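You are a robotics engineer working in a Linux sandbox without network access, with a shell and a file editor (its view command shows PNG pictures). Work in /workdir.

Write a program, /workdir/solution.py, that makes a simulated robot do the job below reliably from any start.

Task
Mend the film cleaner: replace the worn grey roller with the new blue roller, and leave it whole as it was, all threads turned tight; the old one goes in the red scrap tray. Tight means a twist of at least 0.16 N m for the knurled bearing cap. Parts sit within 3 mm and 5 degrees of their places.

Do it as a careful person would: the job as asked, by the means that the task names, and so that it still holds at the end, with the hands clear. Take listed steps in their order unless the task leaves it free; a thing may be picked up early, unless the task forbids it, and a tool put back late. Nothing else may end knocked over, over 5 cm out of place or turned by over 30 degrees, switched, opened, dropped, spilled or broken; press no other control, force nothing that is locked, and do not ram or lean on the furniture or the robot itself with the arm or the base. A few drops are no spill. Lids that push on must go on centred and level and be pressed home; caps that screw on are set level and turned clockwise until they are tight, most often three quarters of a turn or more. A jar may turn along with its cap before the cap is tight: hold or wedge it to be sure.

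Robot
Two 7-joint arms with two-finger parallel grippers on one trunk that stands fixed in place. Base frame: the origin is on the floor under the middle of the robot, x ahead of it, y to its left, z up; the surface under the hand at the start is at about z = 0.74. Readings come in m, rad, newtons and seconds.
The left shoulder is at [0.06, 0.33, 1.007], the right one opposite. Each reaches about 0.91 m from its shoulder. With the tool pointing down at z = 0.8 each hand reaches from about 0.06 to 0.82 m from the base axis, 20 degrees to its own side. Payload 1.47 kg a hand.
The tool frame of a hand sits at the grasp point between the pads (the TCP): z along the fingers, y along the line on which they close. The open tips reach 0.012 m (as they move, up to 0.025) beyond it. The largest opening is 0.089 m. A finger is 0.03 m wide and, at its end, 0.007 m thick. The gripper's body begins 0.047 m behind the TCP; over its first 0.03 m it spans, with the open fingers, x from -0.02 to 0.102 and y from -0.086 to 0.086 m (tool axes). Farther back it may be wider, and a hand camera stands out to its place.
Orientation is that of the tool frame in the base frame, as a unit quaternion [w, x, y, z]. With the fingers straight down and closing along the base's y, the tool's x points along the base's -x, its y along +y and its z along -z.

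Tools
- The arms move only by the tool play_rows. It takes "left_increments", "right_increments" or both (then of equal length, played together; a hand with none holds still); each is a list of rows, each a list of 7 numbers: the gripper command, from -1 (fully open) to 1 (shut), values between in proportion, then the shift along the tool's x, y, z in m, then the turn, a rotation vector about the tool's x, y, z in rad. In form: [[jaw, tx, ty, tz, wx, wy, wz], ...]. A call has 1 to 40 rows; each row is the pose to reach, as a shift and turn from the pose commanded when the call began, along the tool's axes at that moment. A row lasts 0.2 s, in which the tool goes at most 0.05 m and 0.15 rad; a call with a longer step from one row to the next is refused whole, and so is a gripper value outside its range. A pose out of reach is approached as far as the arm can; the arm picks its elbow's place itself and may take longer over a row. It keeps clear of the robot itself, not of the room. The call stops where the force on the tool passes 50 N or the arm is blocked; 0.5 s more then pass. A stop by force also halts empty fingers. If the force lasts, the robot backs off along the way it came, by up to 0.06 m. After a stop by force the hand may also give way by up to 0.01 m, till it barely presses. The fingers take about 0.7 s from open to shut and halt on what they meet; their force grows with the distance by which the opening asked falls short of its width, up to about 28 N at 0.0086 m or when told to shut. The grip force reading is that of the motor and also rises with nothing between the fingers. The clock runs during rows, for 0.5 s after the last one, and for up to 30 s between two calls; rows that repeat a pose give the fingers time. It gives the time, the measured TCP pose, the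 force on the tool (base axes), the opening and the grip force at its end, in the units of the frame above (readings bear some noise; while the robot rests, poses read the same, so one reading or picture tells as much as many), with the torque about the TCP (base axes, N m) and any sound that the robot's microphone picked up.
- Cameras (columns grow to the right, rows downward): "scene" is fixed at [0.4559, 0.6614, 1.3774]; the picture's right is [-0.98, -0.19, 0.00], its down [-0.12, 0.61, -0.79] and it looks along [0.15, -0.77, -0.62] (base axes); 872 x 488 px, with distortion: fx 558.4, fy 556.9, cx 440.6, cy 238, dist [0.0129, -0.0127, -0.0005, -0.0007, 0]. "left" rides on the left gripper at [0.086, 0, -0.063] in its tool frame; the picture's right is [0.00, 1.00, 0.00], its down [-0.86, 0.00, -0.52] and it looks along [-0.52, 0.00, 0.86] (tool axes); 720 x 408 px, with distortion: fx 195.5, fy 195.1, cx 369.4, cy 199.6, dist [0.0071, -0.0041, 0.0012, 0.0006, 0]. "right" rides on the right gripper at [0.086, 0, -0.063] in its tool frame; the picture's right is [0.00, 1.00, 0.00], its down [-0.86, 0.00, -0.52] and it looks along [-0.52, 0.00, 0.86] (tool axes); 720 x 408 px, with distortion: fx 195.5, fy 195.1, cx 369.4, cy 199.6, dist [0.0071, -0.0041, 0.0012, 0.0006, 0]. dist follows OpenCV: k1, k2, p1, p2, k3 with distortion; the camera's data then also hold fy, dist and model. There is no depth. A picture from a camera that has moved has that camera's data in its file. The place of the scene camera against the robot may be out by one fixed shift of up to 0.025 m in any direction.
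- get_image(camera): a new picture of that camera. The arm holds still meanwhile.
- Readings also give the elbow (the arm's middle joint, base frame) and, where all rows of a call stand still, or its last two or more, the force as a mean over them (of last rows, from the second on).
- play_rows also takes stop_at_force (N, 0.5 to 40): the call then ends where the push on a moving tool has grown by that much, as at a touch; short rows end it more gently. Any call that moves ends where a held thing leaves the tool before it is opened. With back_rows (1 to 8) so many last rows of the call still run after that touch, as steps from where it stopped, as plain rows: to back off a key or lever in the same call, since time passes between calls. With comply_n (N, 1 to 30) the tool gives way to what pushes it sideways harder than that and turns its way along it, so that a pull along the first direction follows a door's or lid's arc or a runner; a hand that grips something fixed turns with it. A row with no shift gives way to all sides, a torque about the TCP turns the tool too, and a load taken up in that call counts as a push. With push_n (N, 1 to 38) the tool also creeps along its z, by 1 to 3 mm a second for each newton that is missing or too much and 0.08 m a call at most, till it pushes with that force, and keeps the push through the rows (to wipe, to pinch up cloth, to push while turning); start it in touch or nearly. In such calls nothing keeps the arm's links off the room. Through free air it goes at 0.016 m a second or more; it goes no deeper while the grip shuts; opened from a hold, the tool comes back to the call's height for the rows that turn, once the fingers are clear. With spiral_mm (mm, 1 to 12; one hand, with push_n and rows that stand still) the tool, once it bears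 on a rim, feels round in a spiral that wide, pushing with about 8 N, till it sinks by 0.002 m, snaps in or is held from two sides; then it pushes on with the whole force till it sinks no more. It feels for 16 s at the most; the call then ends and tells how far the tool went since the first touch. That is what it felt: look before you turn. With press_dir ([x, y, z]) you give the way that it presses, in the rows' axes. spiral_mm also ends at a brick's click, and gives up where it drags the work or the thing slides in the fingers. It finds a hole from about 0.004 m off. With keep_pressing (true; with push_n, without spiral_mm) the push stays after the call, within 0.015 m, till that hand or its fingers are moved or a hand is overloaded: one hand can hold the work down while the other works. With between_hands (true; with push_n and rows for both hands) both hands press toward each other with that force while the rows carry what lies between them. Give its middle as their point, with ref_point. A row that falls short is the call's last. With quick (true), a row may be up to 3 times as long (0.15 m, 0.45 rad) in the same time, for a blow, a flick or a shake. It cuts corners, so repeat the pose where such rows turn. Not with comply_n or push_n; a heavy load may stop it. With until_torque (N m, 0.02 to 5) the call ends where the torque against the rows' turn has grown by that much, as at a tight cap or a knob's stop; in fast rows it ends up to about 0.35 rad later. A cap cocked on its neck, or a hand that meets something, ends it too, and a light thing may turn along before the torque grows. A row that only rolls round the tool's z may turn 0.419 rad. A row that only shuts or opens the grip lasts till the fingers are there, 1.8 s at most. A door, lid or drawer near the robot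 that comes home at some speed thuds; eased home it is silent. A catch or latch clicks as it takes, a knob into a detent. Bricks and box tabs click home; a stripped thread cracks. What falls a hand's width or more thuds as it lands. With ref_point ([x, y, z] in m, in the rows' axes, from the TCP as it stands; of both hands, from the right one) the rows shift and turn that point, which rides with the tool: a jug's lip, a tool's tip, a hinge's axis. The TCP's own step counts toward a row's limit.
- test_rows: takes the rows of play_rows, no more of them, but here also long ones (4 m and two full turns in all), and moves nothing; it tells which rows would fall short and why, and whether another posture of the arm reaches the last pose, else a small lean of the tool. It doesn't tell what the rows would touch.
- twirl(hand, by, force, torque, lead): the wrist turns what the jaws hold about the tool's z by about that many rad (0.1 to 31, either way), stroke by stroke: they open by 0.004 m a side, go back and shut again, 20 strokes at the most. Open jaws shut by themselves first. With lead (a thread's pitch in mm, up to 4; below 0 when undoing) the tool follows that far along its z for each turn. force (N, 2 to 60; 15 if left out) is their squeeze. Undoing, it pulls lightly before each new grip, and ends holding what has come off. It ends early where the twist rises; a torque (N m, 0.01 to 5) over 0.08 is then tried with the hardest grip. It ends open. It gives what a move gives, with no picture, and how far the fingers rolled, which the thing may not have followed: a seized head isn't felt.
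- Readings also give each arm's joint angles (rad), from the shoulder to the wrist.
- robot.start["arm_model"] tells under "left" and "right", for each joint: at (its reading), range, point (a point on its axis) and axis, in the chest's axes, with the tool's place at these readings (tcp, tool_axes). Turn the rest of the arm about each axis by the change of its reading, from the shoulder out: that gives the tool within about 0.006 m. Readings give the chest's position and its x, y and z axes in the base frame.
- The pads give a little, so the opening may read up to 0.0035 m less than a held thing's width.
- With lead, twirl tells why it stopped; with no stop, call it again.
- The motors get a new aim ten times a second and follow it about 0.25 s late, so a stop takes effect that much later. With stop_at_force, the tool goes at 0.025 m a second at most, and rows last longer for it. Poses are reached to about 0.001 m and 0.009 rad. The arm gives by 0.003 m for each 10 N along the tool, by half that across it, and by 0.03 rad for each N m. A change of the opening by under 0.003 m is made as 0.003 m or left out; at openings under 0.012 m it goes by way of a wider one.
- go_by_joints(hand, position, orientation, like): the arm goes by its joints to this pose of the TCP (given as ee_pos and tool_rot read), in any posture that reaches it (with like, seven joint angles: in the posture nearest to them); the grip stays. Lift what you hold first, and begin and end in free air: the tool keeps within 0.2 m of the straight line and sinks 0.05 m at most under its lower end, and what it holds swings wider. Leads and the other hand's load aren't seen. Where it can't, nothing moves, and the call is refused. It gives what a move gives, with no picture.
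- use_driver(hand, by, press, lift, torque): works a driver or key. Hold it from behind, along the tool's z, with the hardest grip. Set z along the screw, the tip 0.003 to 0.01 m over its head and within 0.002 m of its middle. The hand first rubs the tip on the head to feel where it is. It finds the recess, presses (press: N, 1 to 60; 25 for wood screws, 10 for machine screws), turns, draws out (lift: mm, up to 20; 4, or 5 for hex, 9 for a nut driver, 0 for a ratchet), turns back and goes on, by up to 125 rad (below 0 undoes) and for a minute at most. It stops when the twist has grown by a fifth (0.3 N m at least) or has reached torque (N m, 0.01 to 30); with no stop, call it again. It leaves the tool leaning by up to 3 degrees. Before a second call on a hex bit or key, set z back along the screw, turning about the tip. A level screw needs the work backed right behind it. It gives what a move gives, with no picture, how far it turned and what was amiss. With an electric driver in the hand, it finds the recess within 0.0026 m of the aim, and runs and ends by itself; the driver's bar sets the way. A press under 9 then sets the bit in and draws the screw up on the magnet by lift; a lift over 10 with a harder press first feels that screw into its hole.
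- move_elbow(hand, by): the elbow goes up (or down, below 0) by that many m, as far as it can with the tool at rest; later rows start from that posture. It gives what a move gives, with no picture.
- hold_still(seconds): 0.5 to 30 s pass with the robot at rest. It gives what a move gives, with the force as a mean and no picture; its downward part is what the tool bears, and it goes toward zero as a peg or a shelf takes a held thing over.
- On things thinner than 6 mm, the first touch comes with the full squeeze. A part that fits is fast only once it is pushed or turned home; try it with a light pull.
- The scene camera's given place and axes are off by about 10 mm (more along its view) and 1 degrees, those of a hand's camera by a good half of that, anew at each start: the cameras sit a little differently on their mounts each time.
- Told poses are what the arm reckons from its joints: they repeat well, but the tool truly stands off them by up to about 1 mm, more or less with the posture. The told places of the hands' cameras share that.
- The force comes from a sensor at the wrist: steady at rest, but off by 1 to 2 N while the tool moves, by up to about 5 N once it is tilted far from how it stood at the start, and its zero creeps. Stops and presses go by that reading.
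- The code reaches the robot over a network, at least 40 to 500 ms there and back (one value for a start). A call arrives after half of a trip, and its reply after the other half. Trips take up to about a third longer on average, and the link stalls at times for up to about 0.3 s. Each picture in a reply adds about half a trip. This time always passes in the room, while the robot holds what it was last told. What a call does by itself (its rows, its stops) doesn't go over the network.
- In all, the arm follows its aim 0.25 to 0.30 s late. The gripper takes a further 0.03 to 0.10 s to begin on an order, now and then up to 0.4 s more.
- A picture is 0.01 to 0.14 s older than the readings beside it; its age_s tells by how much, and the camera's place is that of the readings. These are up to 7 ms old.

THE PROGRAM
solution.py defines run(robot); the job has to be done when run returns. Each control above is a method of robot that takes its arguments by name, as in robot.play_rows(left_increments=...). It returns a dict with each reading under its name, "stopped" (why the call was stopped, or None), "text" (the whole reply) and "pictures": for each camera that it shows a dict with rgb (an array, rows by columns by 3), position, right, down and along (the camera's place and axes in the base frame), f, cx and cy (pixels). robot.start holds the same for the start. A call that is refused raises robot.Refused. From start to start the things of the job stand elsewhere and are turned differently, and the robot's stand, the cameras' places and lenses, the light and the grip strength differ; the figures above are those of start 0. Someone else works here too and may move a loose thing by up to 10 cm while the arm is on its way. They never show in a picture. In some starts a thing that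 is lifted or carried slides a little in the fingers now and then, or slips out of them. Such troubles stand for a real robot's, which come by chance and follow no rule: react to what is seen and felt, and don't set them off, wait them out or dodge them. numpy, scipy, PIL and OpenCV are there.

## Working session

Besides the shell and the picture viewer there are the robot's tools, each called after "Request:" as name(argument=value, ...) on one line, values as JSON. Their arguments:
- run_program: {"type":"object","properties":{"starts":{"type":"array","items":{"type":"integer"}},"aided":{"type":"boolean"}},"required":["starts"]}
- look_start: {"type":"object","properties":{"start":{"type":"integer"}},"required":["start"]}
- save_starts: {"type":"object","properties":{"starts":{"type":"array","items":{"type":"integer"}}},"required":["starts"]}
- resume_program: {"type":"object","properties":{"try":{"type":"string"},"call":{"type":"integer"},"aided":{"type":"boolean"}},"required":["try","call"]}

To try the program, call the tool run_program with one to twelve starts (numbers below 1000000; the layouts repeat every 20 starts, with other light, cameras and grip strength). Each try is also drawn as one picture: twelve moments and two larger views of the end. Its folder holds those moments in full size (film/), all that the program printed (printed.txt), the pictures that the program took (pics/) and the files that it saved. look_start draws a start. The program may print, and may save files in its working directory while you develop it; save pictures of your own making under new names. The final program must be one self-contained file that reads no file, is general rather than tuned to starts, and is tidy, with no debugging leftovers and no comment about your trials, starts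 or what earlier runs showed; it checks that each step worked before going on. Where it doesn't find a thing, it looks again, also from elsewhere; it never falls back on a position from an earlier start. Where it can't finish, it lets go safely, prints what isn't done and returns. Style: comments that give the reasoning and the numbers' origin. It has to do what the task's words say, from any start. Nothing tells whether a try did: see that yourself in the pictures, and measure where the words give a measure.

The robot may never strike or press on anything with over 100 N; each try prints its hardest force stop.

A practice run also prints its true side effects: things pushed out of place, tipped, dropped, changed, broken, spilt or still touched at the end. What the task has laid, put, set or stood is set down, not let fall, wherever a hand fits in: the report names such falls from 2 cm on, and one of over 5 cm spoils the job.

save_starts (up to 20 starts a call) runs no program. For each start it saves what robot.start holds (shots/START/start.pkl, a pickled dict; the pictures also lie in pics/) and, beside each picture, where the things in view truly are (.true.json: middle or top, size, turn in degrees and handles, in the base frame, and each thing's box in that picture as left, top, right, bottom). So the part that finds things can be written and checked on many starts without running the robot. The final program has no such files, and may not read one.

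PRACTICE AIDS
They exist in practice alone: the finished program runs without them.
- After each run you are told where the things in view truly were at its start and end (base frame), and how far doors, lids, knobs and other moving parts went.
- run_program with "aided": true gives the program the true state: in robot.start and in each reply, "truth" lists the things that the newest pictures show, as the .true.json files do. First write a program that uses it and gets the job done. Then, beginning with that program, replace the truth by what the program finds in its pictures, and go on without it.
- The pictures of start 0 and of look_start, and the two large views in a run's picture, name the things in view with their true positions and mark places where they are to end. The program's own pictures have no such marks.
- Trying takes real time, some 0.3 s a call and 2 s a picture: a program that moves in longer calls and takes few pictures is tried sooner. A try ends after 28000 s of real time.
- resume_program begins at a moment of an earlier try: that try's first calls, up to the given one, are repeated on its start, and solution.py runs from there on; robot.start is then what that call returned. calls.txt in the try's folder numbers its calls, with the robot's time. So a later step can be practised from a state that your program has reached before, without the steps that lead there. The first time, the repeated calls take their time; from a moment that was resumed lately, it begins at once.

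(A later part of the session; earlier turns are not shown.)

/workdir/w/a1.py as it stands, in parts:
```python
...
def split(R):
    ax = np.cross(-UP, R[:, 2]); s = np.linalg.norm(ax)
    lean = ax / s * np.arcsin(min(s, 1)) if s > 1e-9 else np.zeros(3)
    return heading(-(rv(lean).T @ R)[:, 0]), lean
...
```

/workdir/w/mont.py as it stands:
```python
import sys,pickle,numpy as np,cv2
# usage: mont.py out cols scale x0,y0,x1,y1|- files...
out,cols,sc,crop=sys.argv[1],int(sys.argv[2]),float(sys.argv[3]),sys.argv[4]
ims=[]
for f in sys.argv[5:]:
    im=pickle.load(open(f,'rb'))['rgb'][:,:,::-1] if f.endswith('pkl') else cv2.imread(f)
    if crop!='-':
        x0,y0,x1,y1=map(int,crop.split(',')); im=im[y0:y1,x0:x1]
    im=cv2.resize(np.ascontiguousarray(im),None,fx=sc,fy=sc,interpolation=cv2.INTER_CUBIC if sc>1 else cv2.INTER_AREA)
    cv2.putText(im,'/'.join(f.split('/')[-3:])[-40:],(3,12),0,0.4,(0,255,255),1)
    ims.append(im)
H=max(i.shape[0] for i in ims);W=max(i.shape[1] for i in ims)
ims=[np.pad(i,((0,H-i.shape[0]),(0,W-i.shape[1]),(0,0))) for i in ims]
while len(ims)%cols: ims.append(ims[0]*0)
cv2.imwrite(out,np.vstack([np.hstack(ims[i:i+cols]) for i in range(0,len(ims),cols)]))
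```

Request:
run_program(starts=[2,13,16], aided=true)

```text
start 2: the program ran to its end; ended at 337 s after 174 calls; force stops 0; side effects: none; picture: runs/006_start2/film.png
truly, at the start (base frame, m): new blue roller middle [0.675, 0.31, 0.764], turned 9.0 degrees; knurled bearing cap middle [0.68, 0.19, 0.794], turned -90.0 degrees; knurled bearing cap middle [0.68, -0.02, 0.794], turned -90.0 degrees; worn grey roller middle [0.68, 0.085, 0.773], turned -90.0 degrees; red scrap tray top [0.71, -0.17, 0.744], turned 180.0 degrees; roller rest middle [0.674, 0.311, 0.753], turned 9.0 degrees; red scrap tray middle [0.71, -0.17, 0.754], turned 180.0 degrees
truly, at the end (base frame, m): new blue roller middle [0.68, 0.085, 0.773], turned -90.0 degrees; knurled bearing cap middle [0.68, 0.19, 0.794], turned -49.0 degrees; knurled bearing cap middle [0.68, -0.02, 0.794], turned -48.0 degrees; worn grey roller middle [0.711, -0.17, 0.76], turned 180.0 degrees; red scrap tray top [0.711, -0.17, 0.744], turned 180.0 degrees; roller rest middle [0.674, 0.311, 0.753], turned 9.0 degrees
    t308 r [ 0.6798 -0.0201  0.814 ] e [ 0.2  0.1 -0.2] [2 2 7] F [-0.37 -0.73  0.06] T [ 0.07 -0.02 -0.01] w 0.0348 j7 -2.714  IH [-0.2 -0.  18. ] dyaw -56 tilt 0 z [0.781, 0.811] 
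stroke  t312 r [ 0.6796 -0.0202  0.813 ] e [-0.  0.  0.] [-1 -1  1] F [ 0.71 -2.56 -0.25] T [ 0.06  0.01 -0.04] w 0.0348 j7 2.07  IH [-0.2 -0.3 18. ] dyaw -55 tilt 0 z [0.78, 0.81] 
back    t317 r [ 0.6792 -0.0198  0.8131] e [-0.4  0.4  0.1] [0 2 5] F [-0.25 -0.89 -0.01] T [ 0.02 -0.01  0.02] w 0.0348 j7 -2.702  IH [-0.8 -0.1 18.1] dyaw 24 tilt 0 z [0.78, 0.81] 
stroke  t320 r [ 0.6802 -0.0205  0.8124] e [ 0.6 -0.3  0.6] [ -10   -3 1050] F [ 0.8 -0.2 -0.2] T [ 0.06  0.02 -0.16] w 0.0348 j7 1.04 stopped in row 10 (right hand): the torque grew by the amount asked; the commanded pose is IH [-0.6 -0.1 18.4] dyaw 24 tilt 0 z [0.779, 0.809] 
tight   t322 r [ 0.6802 -0.0205  0.8124] e [0. 0. 0.] [ 0  0 15] F [-0.4 -0.9 -0.1] T [ 0.07 -0.03  0.19] w 0.0348 j7 1.084  IH [-0.6 -0.1 18.4] dyaw 23 tilt 0 z [0.779, 0.809] 
tight   t323 r [ 0.6802 -0.0205  0.8123] e [ 0.   0.  -0.1] [ 0  0 15] F [-0.5 -0.8 -0.1] T [ 0.06 -0.01  0.2 ] w 0.0348 j7 1.145  IH [-0.6 -0.  18.3] dyaw 24 tilt 0 z [0.779, 0.809] 
tight   t324 r [ 0.6802 -0.0205  0.8123] e [ 0.   0.  -0.1] [ 0  0 15] F [-0.4 -0.8 -0.1] T [0.06 0.02 0.26] w 0.0348 j7 1.206  IH [-0.6 -0.  18.3] dyaw 23 tilt 0 z [0.779, 0.809] 
tight   t325 r [ 0.6802 -0.0205  0.8123] e [ 0.   0.  -0.1] [ 0  0 20] F [-0.6 -0.8  0. ] T [ 0.08 -0.01  0.24] w 0.0348 j7 1.26  IH [-0.6  0.  18.3] dyaw 23 tilt 0 z [0.779, 0.809] 
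tight   t327 r [ 0.6801 -0.0205  0.8123] e [-0.1  0.  -0.1] [-1  3 17] F [-0.7 -0.9 -0.1] T [ 0.09 -0.03  0.24] w 0.0348 j7 1.323  IH [-0.6 -0.1 18.3] dyaw 24 tilt 0 z [0.779, 0.809] 
tight   t328 r [ 0.6801 -0.0204  0.8123] e [-0.1  0.1 -0.1] [-2  2 28] F [-1.1 -0.9 -0.1] T [ 0.06 -0.06  0.54] w 0.0348 j7 1.374  IH [-0.5 -0.  18.3] dyaw 25 tilt 0 z [0.779, 0.809] 
grip    t329 r [ 0.68   -0.0204  0.8122] e [-0.2  0.1 -0.2] [-1  0  8] F [-0.56 -0.68 -0.26] T [ 0.09 -0.07 -0.01] w 0.0596 j7 1.391  IH [-0.4 -0.1 18.2] dyaw 26 tilt 0 z [0.779, 0.809] 
go      t330 r [ 0.6794 -0.02    0.8403] e [-0.2  0.2  0.3] [-1  0 11] F [ 0.  -0.9 -0.3] T [0.13 0.01 0.  ] w 0.0596 j7 1.403   
go      t332 r [ 0.6796 -0.0204  0.8799] e [-0.  -0.2 -0.1] [-1  0  8] F [-0.1 -0.7 -0.2] T [ 0.1  -0.01 -0.01] w 0.0596 j7 1.422   
rest    t336 r [ 0.3624 -0.4223  0.9794] e [ 2.4 -2.3 -0.6] [ 4 -2  6] F [ 0.  -0.3 -0.3] T [0.05 0.   0.  ] w 0.0596 j7 1.094

start 13: the program ran to its end; ended at 284 s after 174 calls; force stops 0; side effects: none; picture: runs/006_start13/film.png
truly, at the start (base frame, m): new blue roller middle [0.633, 0.189, 0.764], turned 32.0 degrees; knurled bearing cap middle [0.63, 0.04, 0.794], turned -90.0 degrees; knurled bearing cap middle [0.63, -0.17, 0.794], turned -90.0 degrees; worn grey roller middle [0.63, -0.065, 0.773], turned -90.0 degrees; red scrap tray top [0.66, -0.32, 0.744], turned 180.0 degrees; roller rest middle [0.633, 0.19, 0.753], turned 32.0 degrees; red scrap tray middle [0.66, -0.32, 0.754], turned 180.0 degrees
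truly, at the end (base frame, m): new blue roller middle [0.601, -0.037, 0.772], turned -59.0 degrees; knurled bearing cap middle [0.63, 0.04, 0.794], turned -49.0 degrees; knurled bearing cap middle [0.63, -0.17, 0.794], turned -47.0 degrees; worn grey roller middle [0.661, -0.322, 0.76], turned 180.0 degrees; red scrap tray top [0.66, -0.32, 0.744], turned 180.0 degrees; red scrap tray middle [0.66, -0.32, 0.754], turned 180.0 degrees; roller rest middle [0.633, 0.19, 0.753], turned 32.0 degrees
1] 
back    t267 r [ 0.629  -0.1695  0.8131] e [-0.9  0.6  0.1] [-3 -5  2] F [-1.44 -0.29  0.96] T [ 0.04  0.07 -0.01] w 0.0348 j7 -2.834  IH [-1.  -0.1 18.1] dyaw 35 tilt 0 z [0.78, 0.81] 
stroke  t269 r [ 0.6299 -0.1704  0.8119] e [-0.  -0.3  0.1] [  -7    0 1065] F [-0.1 -0.3  0.2] T [ 0.09 -0.04 -0.13] w 0.0343 j7 0.778 stopped in row 11 (right hand): the torque grew by the amount asked; the commanded pose is IH [-0.3 -0.2 17.9] dyaw 37 tilt 0 z [0.779, 0.809] 
tight   t270 r [ 0.6299 -0.1704  0.8119] e [0. 0. 0.] [ 0  0 13] F [ 0.2 -0.3  0.3] T [0.01 0.03 0.14] w 0.0343 j7 0.826  IH [-0.4 -0.2 17.9] dyaw 37 tilt 0 z [0.779, 0.809] 
tight   t272 r [ 0.6299 -0.1705  0.8119] e [ 0.  -0.1  0. ] [ 0  0 13] F [-0.1 -0.7  0.4] T [0.07 0.01 0.16] w 0.0343 j7 0.887  IH [-0.5 -0.2 17.9] dyaw 37 tilt 0 z [0.779, 0.809] 
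tight   t273 r [ 0.6298 -0.1705  0.8118] e [-0.1 -0.1 -0.1] [ 0 -3 13] F [-0.4 -0.6  0.3] T [ 0.05 -0.02  0.18] w 0.0343 j7 0.944  IH [-0.5 -0.3 17.8] dyaw 37 tilt 0 z [0.779, 0.809] 
tight   t274 r [ 0.6298 -0.1705  0.8118] e [-0.1 -0.1 -0.1] [ 0 -3 20] F [-0.3 -0.6  0.3] T [ 0.06 -0.01  0.27] w 0.0343 j7 0.998  IH [-0.5 -0.2 17.8] dyaw 37 tilt 0 z [0.779, 0.809] 
tight   t275 r [ 0.6298 -0.1705  0.8118] e [-0.1 -0.1 -0.1] [-1 -4 16] F [-0.1 -0.5  0.5] T [0.05 0.03 0.28] w 0.0343 j7 1.061  IH [-0.5 -0.2 17.8] dyaw 37 tilt 0 z [0.779, 0.809] 
tight   t276 r [ 0.6298 -0.1705  0.8118] e [-0.1 -0.1 -0.1] [-2 -4 18] F [ 0.1 -0.5  0.6] T [0.02 0.09 0.28] w 0.0343 j7 1.117  IH [-0.5 -0.2 17.8] dyaw 37 tilt 0 z [0.779, 0.809] 
tight   t277 r [ 0.6297 -0.1702  0.8118] e [-0.2  0.2 -0.1] [-3 -3 16] F [0.6 0.2 0.5] T [0.05 0.1  0.28] w 0.0343 j7 1.175  IH [-0.3 -0.2 17.8] dyaw 40 tilt 0 z [0.779, 0.809] 
tight   t278 r [ 0.6298 -0.1703  0.8118] e [-0.1  0.1 -0.1] [-2 -1 19] F [ 0.3 -0.8  0.5] T [0.08 0.08 0.37] w 0.034 j7 1.229  IH [-0.4 -0.1 17.8] dyaw 43 tilt 0 z [0.779, 0.809] 
grip    t279 r [ 0.6297 -0.1703  0.8118] e [-0.2  0.1 -0.1] [-3  0  8] F [ 0.27 -0.55  0.52] T [ 0.09  0.03 -0.01] w 0.0597 j7 1.243  IH [-0.4 -0.3 17.8] dyaw 44 tilt 0 z [0.779, 0.809] 
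go      t280 r [ 0.6301 -0.1705  0.84  ] e [ 0.2 -0.4  0. ] [-3 -2  5] F [ 0.  -0.4  0.5] T [ 0.06  0.01 -0.01] w 0.0599 j7 1.258   
go      t281 r [ 0.6301 -0.1705  0.8798] e [ 0.2 -0.4 -0.2] [-3 -2  8] F [-0.1  0.1  0.2] T [ 0.   -0.01 -0.02] w 0.0597 j7 1.274   
rest    t284 r [ 0.3607 -0.422   0.9798] e [ 0.7 -2.  -0.2] [ 5 -2  9] F [-0.1 -0.3  0.1] T [ 0.05 -0.01 -0.01] w 0.0599 j7 1.119

start 16: the program ran to its end; ended at 295 s after 174 calls; force stops 0; side effects: none; picture: runs/006_start16/film.png
truly, at the start (base frame, m): new blue roller middle [0.618, 0.389, 0.764], turned -33.0 degrees; knurled bearing cap middle [0.58, 0.24, 0.794], turned -90.0 degrees; knurled bearing cap middle [0.58, 0.03, 0.794], turned -90.0 degrees; worn grey roller middle [0.58, 0.135, 0.773], turned -90.0 degrees; red scrap tray top [0.61, -0.12, 0.744], turned 180.0 degrees; red scrap tray middle [0.61, -0.12, 0.754], turned 180.0 degrees; roller rest middle [0.619, 0.39, 0.753], turned -33.0 degrees
truly, at the end (base frame, m): new blue roller middle [0.58, 0.134, 0.773], turned -90.0 degrees; knurled bearing cap middle [0.58, 0.24, 0.794], turned -47.0 degrees; knurled bearing cap middle [0.58, 0.03, 0.794], turned -49.0 degrees; worn grey roller middle [0.611, -0.121, 0.76], turned 180.0 degrees; red scrap tray top [0.61, -0.12, 0.744], turned -180.0 degrees; roller rest middle [0.618, 0.389, 0.753], turned -33.0 degrees
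tilt 0 z [0.782, 0.812] 
stroke  t267 r [0.5798 0.0305 0.8141] e [-0.3 -0.  -0.1] [2 2 2] F [ 0.53 -1.28 -0.27] T [-0.04  0.02 -0.02] w 0.0347 j7 2.007  IH [ 0.4 -0.3 18.1] dyaw 37 tilt 0 z [0.781, 0.811] 
back    t271 r [0.58   0.0301 0.8142] e [-0.  -0.4  0. ] [-6 -2 -1] F [ 0.29 -0.79 -0.13] T [-0.03 -0.01  0.01] w 0.0347 j7 -2.515  IH [ 0.1  0.  18.2] dyaw -64 tilt 0 z [0.781, 0.811] 
stroke  t275 r [0.58   0.0302 0.8133] e [-0.1 -0.3  0.3] [3 0 1] F [ 0.97 -1.14  0.04] T [0.   0.03 0.  ] w 0.0347 j7 2.007  IH [ 0.2 -0.  18.3] dyaw -64 tilt 0 z [0.78, 0.81] 
back    t280 r [0.5798 0.0302 0.8126] e [-0.2 -0.3 -0.4] [-6  2  1] F [-1.33 -0.91  0.33] T [ 0.03 -0.02  0.  ] w 0.0335 j7 -2.519  IH [-0.2 -0.  17.6] dyaw 15 tilt 0 z [0.78, 0.81] 
stroke  t283 r [0.58   0.0298 0.8116] e [-0.1 -0.7 -0.2] [  2  -2 990] F [-0.4  0.3 -0.5] T [-0.04 -0.04 -0.16] w 0.0335 j7 1.077 stopped in row 11 (right hand): the torque grew by the amount asked; the commanded pose is IH [-0.2 -0.1 17.6] dyaw 16 tilt 0 z [0.779, 0.809] 
tight   t284 r [0.5799 0.0298 0.8116] e [-0.1  0.   0. ] [ 0  0 13] F [-0.1  0.1 -0.4] T [-0.04  0.02  0.22] w 0.0335 j7 1.122  IH [-0.1 -0.1 17.6] dyaw 16 tilt 0 z [0.779, 0.809] 
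tight   t285 r [0.5799 0.0298 0.8116] e [-0.1  0.   0. ] [ 0  0 13] F [ 0.1 -0.2 -0.2] T [-0.02  0.    0.24] w 0.0335 j7 1.18  IH [-0.1 -0.1 17.6] dyaw 15 tilt 0 z [0.779, 0.809] 
tight   t286 r [0.5799 0.0298 0.8116] e [-0.1  0.   0. ] [ 0  0 14] F [ 0.2 -0.4 -0.4] T [-0.03  0.    0.26] w 0.0335 j7 1.236  IH [-0.1 -0.1 17.6] dyaw 16 tilt 0 z [0.779, 0.809] 
tight   t287 r [0.5799 0.0298 0.8115] e [-0.1  0.  -0.1] [ 0  0 16] F [ 0.1 -0.3 -0.3] T [-0.03  0.01  0.28] w 0.0335 j7 1.292  IH [-0.1 -0.1 17.5] dyaw 16 tilt 0 z [0.779, 0.809] 
tight   t288 r [0.5799 0.0298 0.8115] e [-0.1  0.  -0.1] [-3 -1 21] F [-0.3 -0.4 -0.4] T [-0.05  0.    0.66] w 0.0335 j7 1.344  IH [-0.2 -0.1 17.5] dyaw 16 tilt 0 z [0.779, 0.809] 
grip    t290 r [0.5799 0.0298 0.8115] e [-0.1  0.  -0.1] [-3 -1  4] F [ 0.14  0.21 -0.32] T [-0.05  0.04  0.  ] w 0.0597 j7 1.36  IH [-0.2 -0.1 17.5] dyaw 17 tilt 0 z [0.779, 0.809] 
go      t290 r [0.5797 0.031  0.8403] e [-0.3  0.5  0.3] [-1  0  4] F [ 0.1  0.  -0.2] T [ 0.    0.01 -0.01] w 0.0597 j7 1.379   
go      t292 r [0.5801 0.0308 0.8801] e [0.1 0.3 0.1] [-2 -2  4] F [-0.2  0.  -0.2] T [ 0.01 -0.03  0.  ] w 0.0597 j7 1.403   
rest    t295 r [ 0.3616 -0.4208  0.9803] e [ 1.6 -0.8  0.3] [ 4  0 -1] F [0.3 0.5 0. ] T [-0.06  0.04 -0.01] w 0.0597 j7 1.356
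```

```bash
cd /workdir; ls runs
```

```text
002_start0
003_start0
004_start0
005_start0
006_start13
006_start16
006_start2
```

```bash
cd /workdir; f=runs/006_start13/printed.txt; n=$(grep -n "new blue" $f | head -1 | cut -d: -f1); sed -n "$((n-2)),$((n+18))p" $f | cut -c1-260 | sed 's/  */ /g'; for s in 2 13 16; do grep -h "^centre\|^seat\|^spiral\|^touch\|^pull" runs/006_start$s/printed.txt | sed 's/  */ /g; s/stopped in row.*IH/STOP IH/; s/ T \[.*\] w/ w/' | cut -c1-170 | awk '!/^centre/ || ++n%4==0'; done
```

```text
rest t141 r [ 0.359 -0.4206 0.979 ] e [-1. -0.6 -1. ] [-1 -8 2] F [ 0.2 -0.8 0.8] T [0.11 0.04 0. ] w 0.0459 j7 -0.597 
go t144 l [0.6318 0.1883 0.8798] e [-1.2 -0.7 -0.2] [-2 -1 1] F [0.4 0.1 0.1] T [-0.02 0.07 0. ] w 0.0699 j7 1.157 
{'name': 'new blue roller', 'centre': [0.633, 0.189, 0.764], 'size': [0.238, 0.032, 0.032], 'yaw': 32.0, 'tilt': 15, 'foot_top_z': [0.744, 0.783]}
go t145 l [0.6315 0.1876 0.8149] e [-1.5 -1.4 -0.1] [-4 -1 1] F [ 0.1 -0.3 0.1] T [0.04 0.03 0. ] w 0.0699 j7 1.213 
go t147 l [0.6314 0.1884 0.7755] e [-1.6 -0.6 -0.5] [-2 -1 1] F [ 0.3 -0.1 0.3] T [0.01 0.04 0.01] w 0.0521 j7 1.232 
grip t149 l [0.6314 0.1885 0.7758] e [-1.6 -0.5 -0.2] [-1 -2 1] F [0.2 0.09 0.25] T [ 0.03 -0.02 -0.05] w 0.0316 j7 1.232 
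lift t150 l [0.6315 0.1882 0.8302] e [-1.5 -0.8 0.2] [-4 -1 1] F [ 0. 0. -2.7] T [-0.01 0.02 0. ] w 0.0316 j7 1.201 IH [ 2.6 0.6 12.2] dyaw -0 tilt 15 z [0.799, 0.838] 
go t154 l [ 0.6288 -0.0221 0.8295] e [-1.2 42.9 -0.5] [ -3 0 360] F [-0.4 -0.5 -2.9] T [ 0.04 -0.02 0. ] w 0.0316 j7 -0.161 IH [ 3.1 -0.1 12.5] dyaw 0 tilt 15 z [0.797, 0.837] 
go t155 l [ 0.6294 -0.0215 0.83 ] e [-0.6 43.5 16. ] [0 0 1] F [ 0.3 0. -2.7] T [0. 0.06 0. ] w 0.0316 j7 -0.161 IH [ 2.5 0.3 12. ] dyaw 0 tilt 15 z [0.798, 0.838] 
{'name': 'new blue roller', 'centre': [0.63, -0.024, 0.818], 'size': [0.238, 0.032, 0.032], 'yaw': -69.0, 'tilt': 15, 'foot_top_z': [0.798, 0.838]}
go t156 l [ 0.63 -0.0227 0.8299] e [ 0.6 39.8 -0.1] [0 0 0] F [ 0.2 0.1 -2.6] T [-0.02 0.04 0. ] w 0.0316 j7 -0.162 IH [ 2.5 -0.1 11.9] dyaw 0 tilt 15 z [0.798, 0.838] 
seat t157 l [ 0.6299 -0.0229 0.8279] e [ 0.5 39.6 46.9] [0 0 9] F [ 0.1 0.1 -2.8] T [-0.02 0.03 0.01] w 0.0316 j7 -0.154 IH [ 2. 0.7 11.9] dyaw -0 tilt 15 z [0.796, 0.836] 
grip t158 l [ 0.6299 -0.0228 0.828 ] e [0. 0.1 0.1] [0 0 0] F [ 0.03 0.16 -0.6 ] T [-0.02 0.04 0.01] w 0.0521 j7 -0.154 IH [ 3.2 33.3 56. ] dyaw 10 tilt 119 z [0.751, 0.794] 
go t159 l [ 0.6306 -0.0218 0.841 ] e [ 0.7 1.1 -36.9] [-1 -2 0] F [0.1 0. 0.3] T [-0.01 0.02 0. ] w 0.0521 j7 -0.159 IH [ 3.7 34.4 69. ] dyaw 10 tilt 119 z [0.751, 0.794] 
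go t163 l [ 0.4995 -0.0048 0.8601] e [-0.5 0.2 0.1] [-3 -5 4] F [0.2 0.1 0.2] T [-0.01 0.04 0. ] w 0.0699 j7 1.983 
{'name': 'knurled bearing cap', 'centre': [0.5, -0.005, 0.755], 'size': [0.035, 0.035, 0.03], 'yaw': -125.0, 'tilt': 0, 'foot_top_z': [0.74, 0.77]}
go t164 l [ 0.5 -0.0059 0.805 ] e [ 0. -0.9 0. ] [-3 -3 3] F [-0.2 0.1 0. ] T [-0.02 -0.03 0. ] w 0.0699 j7 1.997 
go t166 l [ 0.5003 -0.0049 0.7724] e [ 0.3 0.1 -0.6] [-3 -3 3] F [-0.1 0.1 0. ] T [-0.02 -0.02 0.01] w 0.0548 j7 2.002 
grip t168 l [ 0.5003 -0.0049 0.7726] e [ 0.3 0.1 -0.4] [-3 -3 3] F [0.01 0.16 0.15] T [-0.07 -0.01 0.01] w 0.0343 j7 2.002 
go t169 l [ 0.4998 -0.0047 0.8293] e [-0.2 0.3 -0.7] [-1 -3 3] F [ 0.2 0.1 -0.3] T [-0.02 0.02 0. ] w 0.0343 j7 1.991 IH [-0. 0.3 17.3] dyaw 19 tilt 0 z [0.797, 0.827] 
go t172 l [0.6307 0.0408 0.828 ] e [0.1 0.6 0. ] [-3 -1 -2] F [ 0.2 0.1 -0.2] T [-0.02 0.03 -0.01] w 0.0343 j7 3.005 IH [ 0.5 -0.6 18. ] dyaw 19 tilt 0 z [0.795, 0.825] 
centre [0.67969037 0.19064269 0.809 ]
pull t56 l [0.6794 0.1905 0.8285] e [-0.5 -0. 0.5] [ 2 -1 0] F [0.2 0.1 0.1] w 0.0348 j7 1.972 IH [-0.8 0.1 18.5] dyaw 5 tilt 0 z [0.795, 0.825] 
touch t64 l [0.5502 0.1455 0.7736] e [0.2 0.5 5.6] [2 1 0] F [0.3 0.2 0.5] w 0.0348 j7 0.703 STOP IH [-0.5 0.2 18.6] dyaw 6 tilt 0 z [0.74, 0.77] 
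centre [ 0.67963998 -0.02020947 0.809 ]
pull t128 r [ 0.68 -0.0205 0.8279] e [ 0.2 -0.5 -0.1] [ 1 6 -5] F [-0.1 -0.9 -1. ] w 0.0348 j7 -2.702 IH [-0.2 -0.5 17.9] dyaw -34 tilt 0 z [0.794, 0.825] 
touch t135 r [0.5499 0.0254 0.7734] e [-0.1 0.4 5.4] [-3 2 -4] F [-0.2 -0.7 0.1] w 0.0348 j7 -1.731 STOP IH [-0.4 0. 18.4] dyaw -33 tilt 0 z [0.74, 0.77] 
touch t158 r [ 0.7087 -0.1673 0.7762] e [ 0.3 0.4 10.9] [-1 -2 4] F [-0.7 -0.2 -2. ] w 0.0316 j7 -0.145 STOP IH [ 0.6 0.2 16.6] dyaw -0 tilt 9 z [0.742, 0.778] 
seat t189 l [0.68 0.0863 0.7841] e [-0.4 0.2 4.1] [ 3 -3 3] F [ 0.2 -0.2 -1.8] w 0.0316 j7 -0.752 STOP IH [ 1.3 0. 11.1] dyaw -0 tilt 15 z [0.753, 0.792] 
seat t213 l [0.6807 0.19 0.8161] e [ 0. -0.6 3. ] [-3 4 -8] F [-0.8 -0.1 0.6] w 0.0348 j7 2.737 STOP IH [ 0.4 -0.5 18.1] dyaw 6 tilt 0 z [0.783, 0.813] 
seat t287 r [ 0.6795 -0.0199 0.8197] e [ 0.4 -0.1 2.8] [ 6 -3 -3] F [ 0.3 -1.2 0.3] w 0.0348 j7 -2.702 STOP IH [-0.5 -0.1 21.7] dyaw -34 tilt 0 z [0.783, 0.813] 
centre [0.6305977 0.04017541 0.809 ]
pull t48 l [0.6302 0.0404 0.8281] e [0.2 0.3 0.1] [ 2 -1 1] F [ 0. -0.1 -0.2] w 0.0343 j7 2.009 IH [-0.3 -0.4 19.1] dyaw 20 tilt 0 z [0.794, 0.824] 
touch t54 l [ 0.5003 -0.0047 0.774 ] e [0.3 0.3 6. ] [ 0 0 -2] F [ 0.1 -0.4 0.4] w 0.0343 j7 0.787 STOP IH [-0.4 0.1 19. ] dyaw 20 tilt 0 z [0.74, 0.77] 
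centre [ 0.62991677 -0.17006292 0.809 ]
pull t111 r [ 0.6297 -0.1699 0.8283] e [-0.4 0.1 0.3] [-2 0 -2] F [-0.1 0.2 0.4] w 0.0348 j7 -2.787 IH [ 0.6 -0.3 19.3] dyaw -23 tilt 0 z [0.794, 0.824] 
touch t117 r [ 0.4999 -0.1247 0.7738] e [-0.1 0.3 5.8] [-1 1 4] F [ 0.3 -0.1 1. ] w 0.0343 j7 -1.787 STOP IH [ 0.7 0.2 18.8] dyaw -23 tilt 0 z [0.74, 0.77] 
touch t135 r [ 0.6595 -0.3207 0.772 ] e [-0.5 -0.7 10. ] [ 4 2 -6] F [ 0.2 -0.3 -2.4] w 0.0316 j7 -0.527 STOP IH [ 1.5 0.3 12. ] dyaw 0 tilt 4 z [0.743, 0.777] 
seat t157 l [ 0.6299 -0.0229 0.8279] e [ 0.5 39.6 46.9] [0 0 9] F [ 0.1 0.1 -2.8] w 0.0316 j7 -0.154 IH [ 2. 0.7 11.9] dyaw -0 tilt 15 z [0.796, 0.836] 
seat t174 l [0.6314 0.0406 0.8208] e [0.1 0.6 7.8] [-3 -1 -2] F [ 0.2 -0.3 0.4] w 0.0343 j7 3.004 STOP IH [-0.3 -0.6 17.8] dyaw 19 tilt 0 z [0.788, 0.818] 
spiral t181 l [0.6304 0.0397 0.8159] e [-1. -0.9 -4.9] [18 5 7] F [0.37 0.82 4.22] w 0.034 j7 3.011 STOP IH [ 0.2 -0.3 17.9] dyaw 18 tilt 0 z [0.783, 0.813] {'the left to
seat t238 r [ 0.63 -0.17 0.816] e [-0.1 0.4 3.1] [ 3 -3 5] F [0.6 0. 0.9] w 0.0343 j7 -2.827 STOP IH [ 0. -0.1 18. ] dyaw -22 tilt 0 z [0.783, 0.813] 
centre [0.5802719 0.23999843 0.809 ]
pull t56 l [0.5797 0.2402 0.8279] e [-0.2 0.1 -0.1] [4 0 0] F [ 0.1 0. -0.7] w 0.0347 j7 2.327 IH [ 0.3 0.7 18.9] dyaw 4 tilt 0 z [0.794, 0.824] 
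touch t62 l [0.45 0.1951 0.774 ] e [0. 0.1 6. ] [-2 -1 6] F [0.3 0. 0.2] w 0.0347 j7 1.243 STOP IH [-0.1 0. 19. ] dyaw 4 tilt 0 z [0.74, 0.77] 
centre [0.58004922 0.03052112 0.809 ]
pull t115 r [0.5802 0.0301 0.8284] e [-0. -0.1 0.4] [-4 0 2] F [ 0.1 0.1 -0.8] w 0.0339 j7 -2.346 IH [ 0.2 -0. 18.4] dyaw -42 tilt 0 z [0.795, 0.825] 
touch t120 r [0.45 0.0755 0.7735] e [0. 0.5 5.5] [ 2 -1 4] F [0.1 0. 0.3] w 0.0339 j7 -1.234 STOP IH [ 0.4 0.2 18.5] dyaw -42 tilt 0 z [0.74, 0.77] 
touch t141 r [ 0.6104 -0.1207 0.7714] e [ 0.4 -0.7 9.4] [ 0 0 -2] F [-0.1 0.3 -2.4] w 0.0316 j7 0.164 STOP IH [ 0.6 0.3 11.4] dyaw 0 tilt 6 z [0.742, 0.777] 
seat t166 l [0.5802 0.1325 0.786 ] e [-0.1 -0.8 3.4] [ 1 -1 -6] F [-0.1 -0.1 -2.4] w 0.0316 j7 -1.236 STOP IH [-1.5 0.2 13. ] dyaw 0 tilt 15 z [0.753, 0.793] 
seat t184 l [0.5814 0.2402 0.8213] e [ 0.7 -0.2 8.3] [ 0 0 -3] F [ 0.1 -0.7 0. ] w 0.0347 j7 2.253 STOP IH [ 0.1 -0.4 18.3] dyaw 4 tilt 0 z [0.788, 0.818] 
spiral t192 l [0.5802 0.24 0.8165] e [-1.2 -0.2 -4.8] [ 2 -1 3] F [0. 0.29 3.98] w 0.0347 j7 2.255 STOP IH [ 0.1 -0.2 18.5] dyaw 5 tilt 0 z [0.783, 0.813] {'the left tool
seat t249 r [0.5788 0.0297 0.8195] e [-1.2 -0.1 7.6] [-4 0 -5] F [ 0.2 0.2 -0.6] w 0.0339 j7 -2.515 STOP IH [-0.2 0.4 16.5] dyaw -43 tilt 0 z [0.788, 0.818] 
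spiral t254 r [0.5796 0.03 0.8148] e [ 0.8 0.3 -4.7] [ 2 -2 0] F [ 0.37 -0.32 3.8 ] w 0.0339 j7 -2.512 STOP IH [-0.4 0.1 16.8] dyaw -43 tilt 0 z [0.783, 0.813] {'the righ
```

View /workdir/runs/006_start13/film.png

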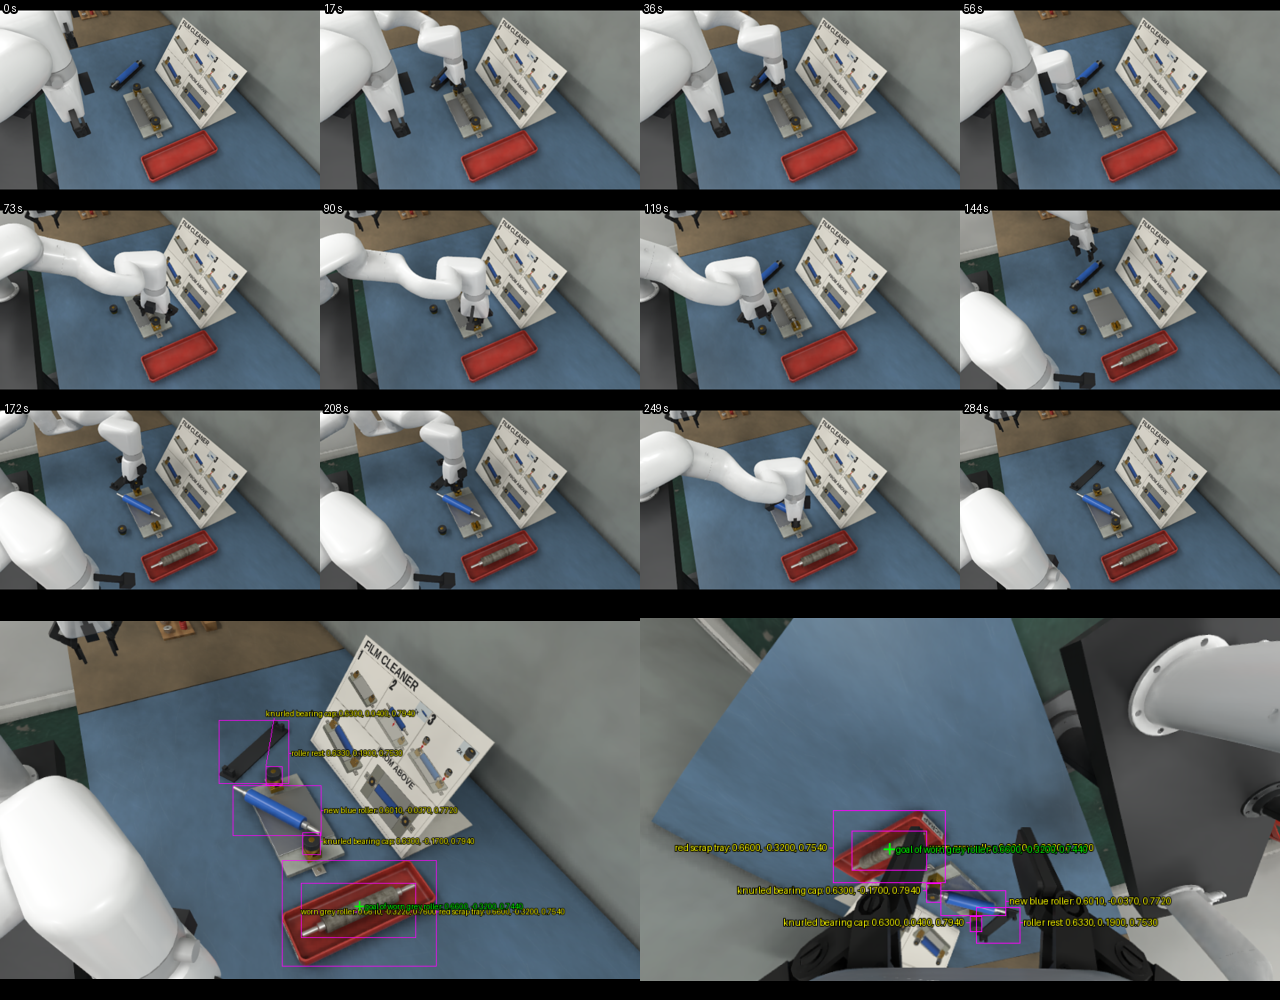

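```bash
cd /workdir; python3 - <<'E'
import pickle,glob
for s in (13,2):
  for f in sorted(glob.glob(f'runs/006_start{s}/p_*.pkl')):
    p=pickle.load(open(f,'rb')); r=p['reading']; h=p['cam']
    if any(k in f for k in ('c1','c3','c6','parked','findblue','blueover','capover','done','greyup','tray')): print(f.split('/')[-1][2:-4], r[h+'_joint angles'], r[h+'_elbow'], {k:v for k,v in r.items() if not k.startswith(('left_','right_','chest','left joints','right joints')) and k not in('truth','time','stopped')})
E
```

```text
00_l_c1 [0.653, 0.44, -0.223, 1.58, 0.103, 1.134, -2.51] [0.203, 0.235, 1.2499] {}
02_l_c3 [0.618, 0.716, -0.202, 1.405, 0.157, 1.035, -2.529] [0.2549, 0.205, 1.1939] {}
05_l_c6 [0.927, 0.56, -0.611, 1.773, 0.391, 0.932, -0.822] [0.1991, 0.1949, 1.232] {}
09_l_parked [1.438, 0.656, -0.918, 1.841, 0.63, 0.965, 0.846] [0.128, 0.133, 1.2199] {}
10_r_c1 [1.194, 0.51, -1.098, 1.785, 0.492, 1.159, -2.775] [0.1641, -0.1951, 1.2509] {}
12_r_c3 [0.838, 0.668, -0.702, 1.655, 0.494, 1.005, -2.747] [0.2278, -0.1941, 1.2119] {}
15_r_c6 [1.208, 0.696, -1.157, 1.953, 0.763, 1.018, -1.082] [0.1781, -0.156, 1.2182] {}
19_r_parked [1.471, 0.508, -1.098, 2.129, 0.606, 0.864, -1.691] [0.123, -0.1721, 1.2508] {}
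22_r_greyup [1.04, 0.89, -0.876, 1.443, 0.714, 1.147, -1.522] [0.2211, -0.1361, 1.165] {}
23_r_tray [0.819, 0.965, -1.129, 1.585, 0.923, 1.208, -0.504] [0.268, -0.177, 1.1559] {}
25_l_findblue [2.679, -0.679, -2.232, 1.627, -0.579, 1.126, 1.157] [0.266, 0.386, 1.215] {}
29_l_blueover [3.056, -1.45, -1.546, 1.129, -1.471, 1.641, -0.161] [0.354, 0.3021, 1.044] {'left hand out of reach, approached as far as the arm can': 'row 1 (row 1: joint 1 at its end (1 is at the shoulder); short by 0.022 m and 0.0 rad)'}
35_l_capover [2.854, -1.342, -1.667, 1.33, -1.326, 1.532, 3.005] [0.35, 0.3608, 1.068] {}
37_l_done [2.859, -1.412, -1.546, 1.319, -1.431, 1.635, -1.201] [0.352, 0.3599, 1.055] {}
41_r_capover [0.915, 0.728, -0.805, 1.662, 0.602, 1.012, -2.819] [0.2252, -0.1768, 1.2021] {}
43_r_done [1.176, 1.126, -1.36, 1.6, 1.121, 1.363, 1.258] [0.2112, -0.1009, 1.123] {}
00_l_c1 [0.508, 0.44, -0.353, 1.597, 0.164, 1.133, -2.55] [0.217, 0.263, 1.2509] {}
02_l_c3 [0.438, 0.712, -0.297, 1.429, 0.227, 1.033, -2.569] [0.274, 0.2459, 1.1958] {}
05_l_c6 [0.778, 0.592, -0.733, 1.784, 0.475, 0.949, -0.874] [0.224, 0.2172, 1.2279] {}
09_l_parked [1.323, 0.674, -1.093, 1.957, 0.731, 0.977, 0.771] [0.1551, 0.1458, 1.221] {}
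10_r_c1 [0.99, 0.817, -0.876, 1.22, 0.609, 1.368, -2.747] [0.224, -0.1542, 1.183] {}
12_r_c3 [0.81, 1.079, -0.742, 0.942, 0.658, 1.321, -2.691] [0.2769, -0.1539, 1.111] {}
15_r_c6 [1.108, 0.967, -1.059, 1.452, 0.866, 1.23, -1.016] [0.2149, -0.122, 1.1517] {}
19_r_parked [1.333, 0.862, -0.962, 1.571, 0.761, 1.124, -1.691] [0.159, -0.105, 1.175] {}
22_r_greyup [0.967, 1.182, -0.883, 0.895, 0.881, 1.173, -1.292] [0.2542, -0.1189, 1.087] {}
23_r_tray [0.963, 1.187, -1.206, 1.26, 0.948, 1.246, -0.145] [0.2591, -0.1291, 1.0989] {}
25_l_findblue [2.478, -0.829, -2.138, 1.477, -0.719, 1.234, 0.593] [0.2721, 0.44, 1.184] {}
29_l_blueover [2.93, -1.161, -2.047, 1.189, -0.997, 1.323, -0.763] [0.3419, 0.3431, 1.1021] {}
35_l_capover [2.897, -0.826, -2.48, 1.414, -0.531, 1.087, 2.73] [0.3041, 0.358, 1.175] {}
37_l_done [2.621, -1.162, -1.852, 1.361, -1.107, 1.403, -1.47] [0.323, 0.423, 1.1102] {}
41_r_capover [0.806, 1.063, -0.702, 0.984, 0.635, 1.274, -2.702] [0.2749, -0.155, 1.114] {}
43_r_done [0.923, 1.216, -1.119, 0.925, 1.012, 1.45, 1.403] [0.2681, -0.1329, 1.087] {}
```

```bash
cd /workdir; cat > w/slips.py <<'E'
import sys,re,numpy as np
for d in sys.argv[1:]:
    last=None
    for l in open(d+'/printed.txt'):
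        m=re.search(r'IH \[([^\]]*)\]',l)
        w=re.search(r' w ([\d.]+)',l)
        if m and w and float(w.group(1))<0.04:
            v=np.array(m.group(1).split(),float)
            t=int(re.search(r'tilt (\d+)',l).group(1))
            if last is not None and (np.linalg.norm(v-last[0])>2 or abs(t-last[2])>1) and not l.startswith('back'):
                f=lambda s: re.sub(r' +',' ',re.sub(r' e \[.*?\] \[.*?\]','',s)).strip()[:230]
                print(d,'\n  ',f(last[1]),'\n  ',f(l))
            last=(v,l,t)
        elif w: last=None
E
python3 w/slips.py runs/006_*; python3 w/mont.py w/m.png 3 0.75 - runs/006_start2/p_*_l_c1.pkl runs/006_start13/p_*_l_c2.pkl runs/006_start16/p_*_r_c5.pkl runs/006_start2/p_*_r_c6.pkl runs/006_start2/p_*tray.pkl runs/006_start2/p_*findblue.pkl runs/006_start13/p_*nearblue.pkl runs/006_start2/p_*blueup.pkl runs/006_start16/p_*blueover.pkl runs/006_start16/p_*l_findcap.pkl runs/006_start16/p_*r_capover.pkl runs/006_start16/p_*greyup.pkl
```

```text
runs/006_start2 
   back t244 l [0.68 0.1907 0.8134] F [-1.11 -0.49 1.52] T [-0.06 -0.05 0.02] w 0.0348 j7 2.765 IH [-0.5 -0.3 18.4] dyaw 64 tilt 0 z [0.78, 0.81] 
   stroke t247 l [0.6802 0.1922 0.8119] F [0.5 1.8 1.3] T [-0.1 -0.08 -0.1 ] w 0.034 j7 -0.997 stopped in row 12 (left hand): the torque grew by the amount asked; the commanded pose is IH [ 2.2 -0.2 17.9] dyaw 74 tilt 0 z [0.779, 0.8
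```

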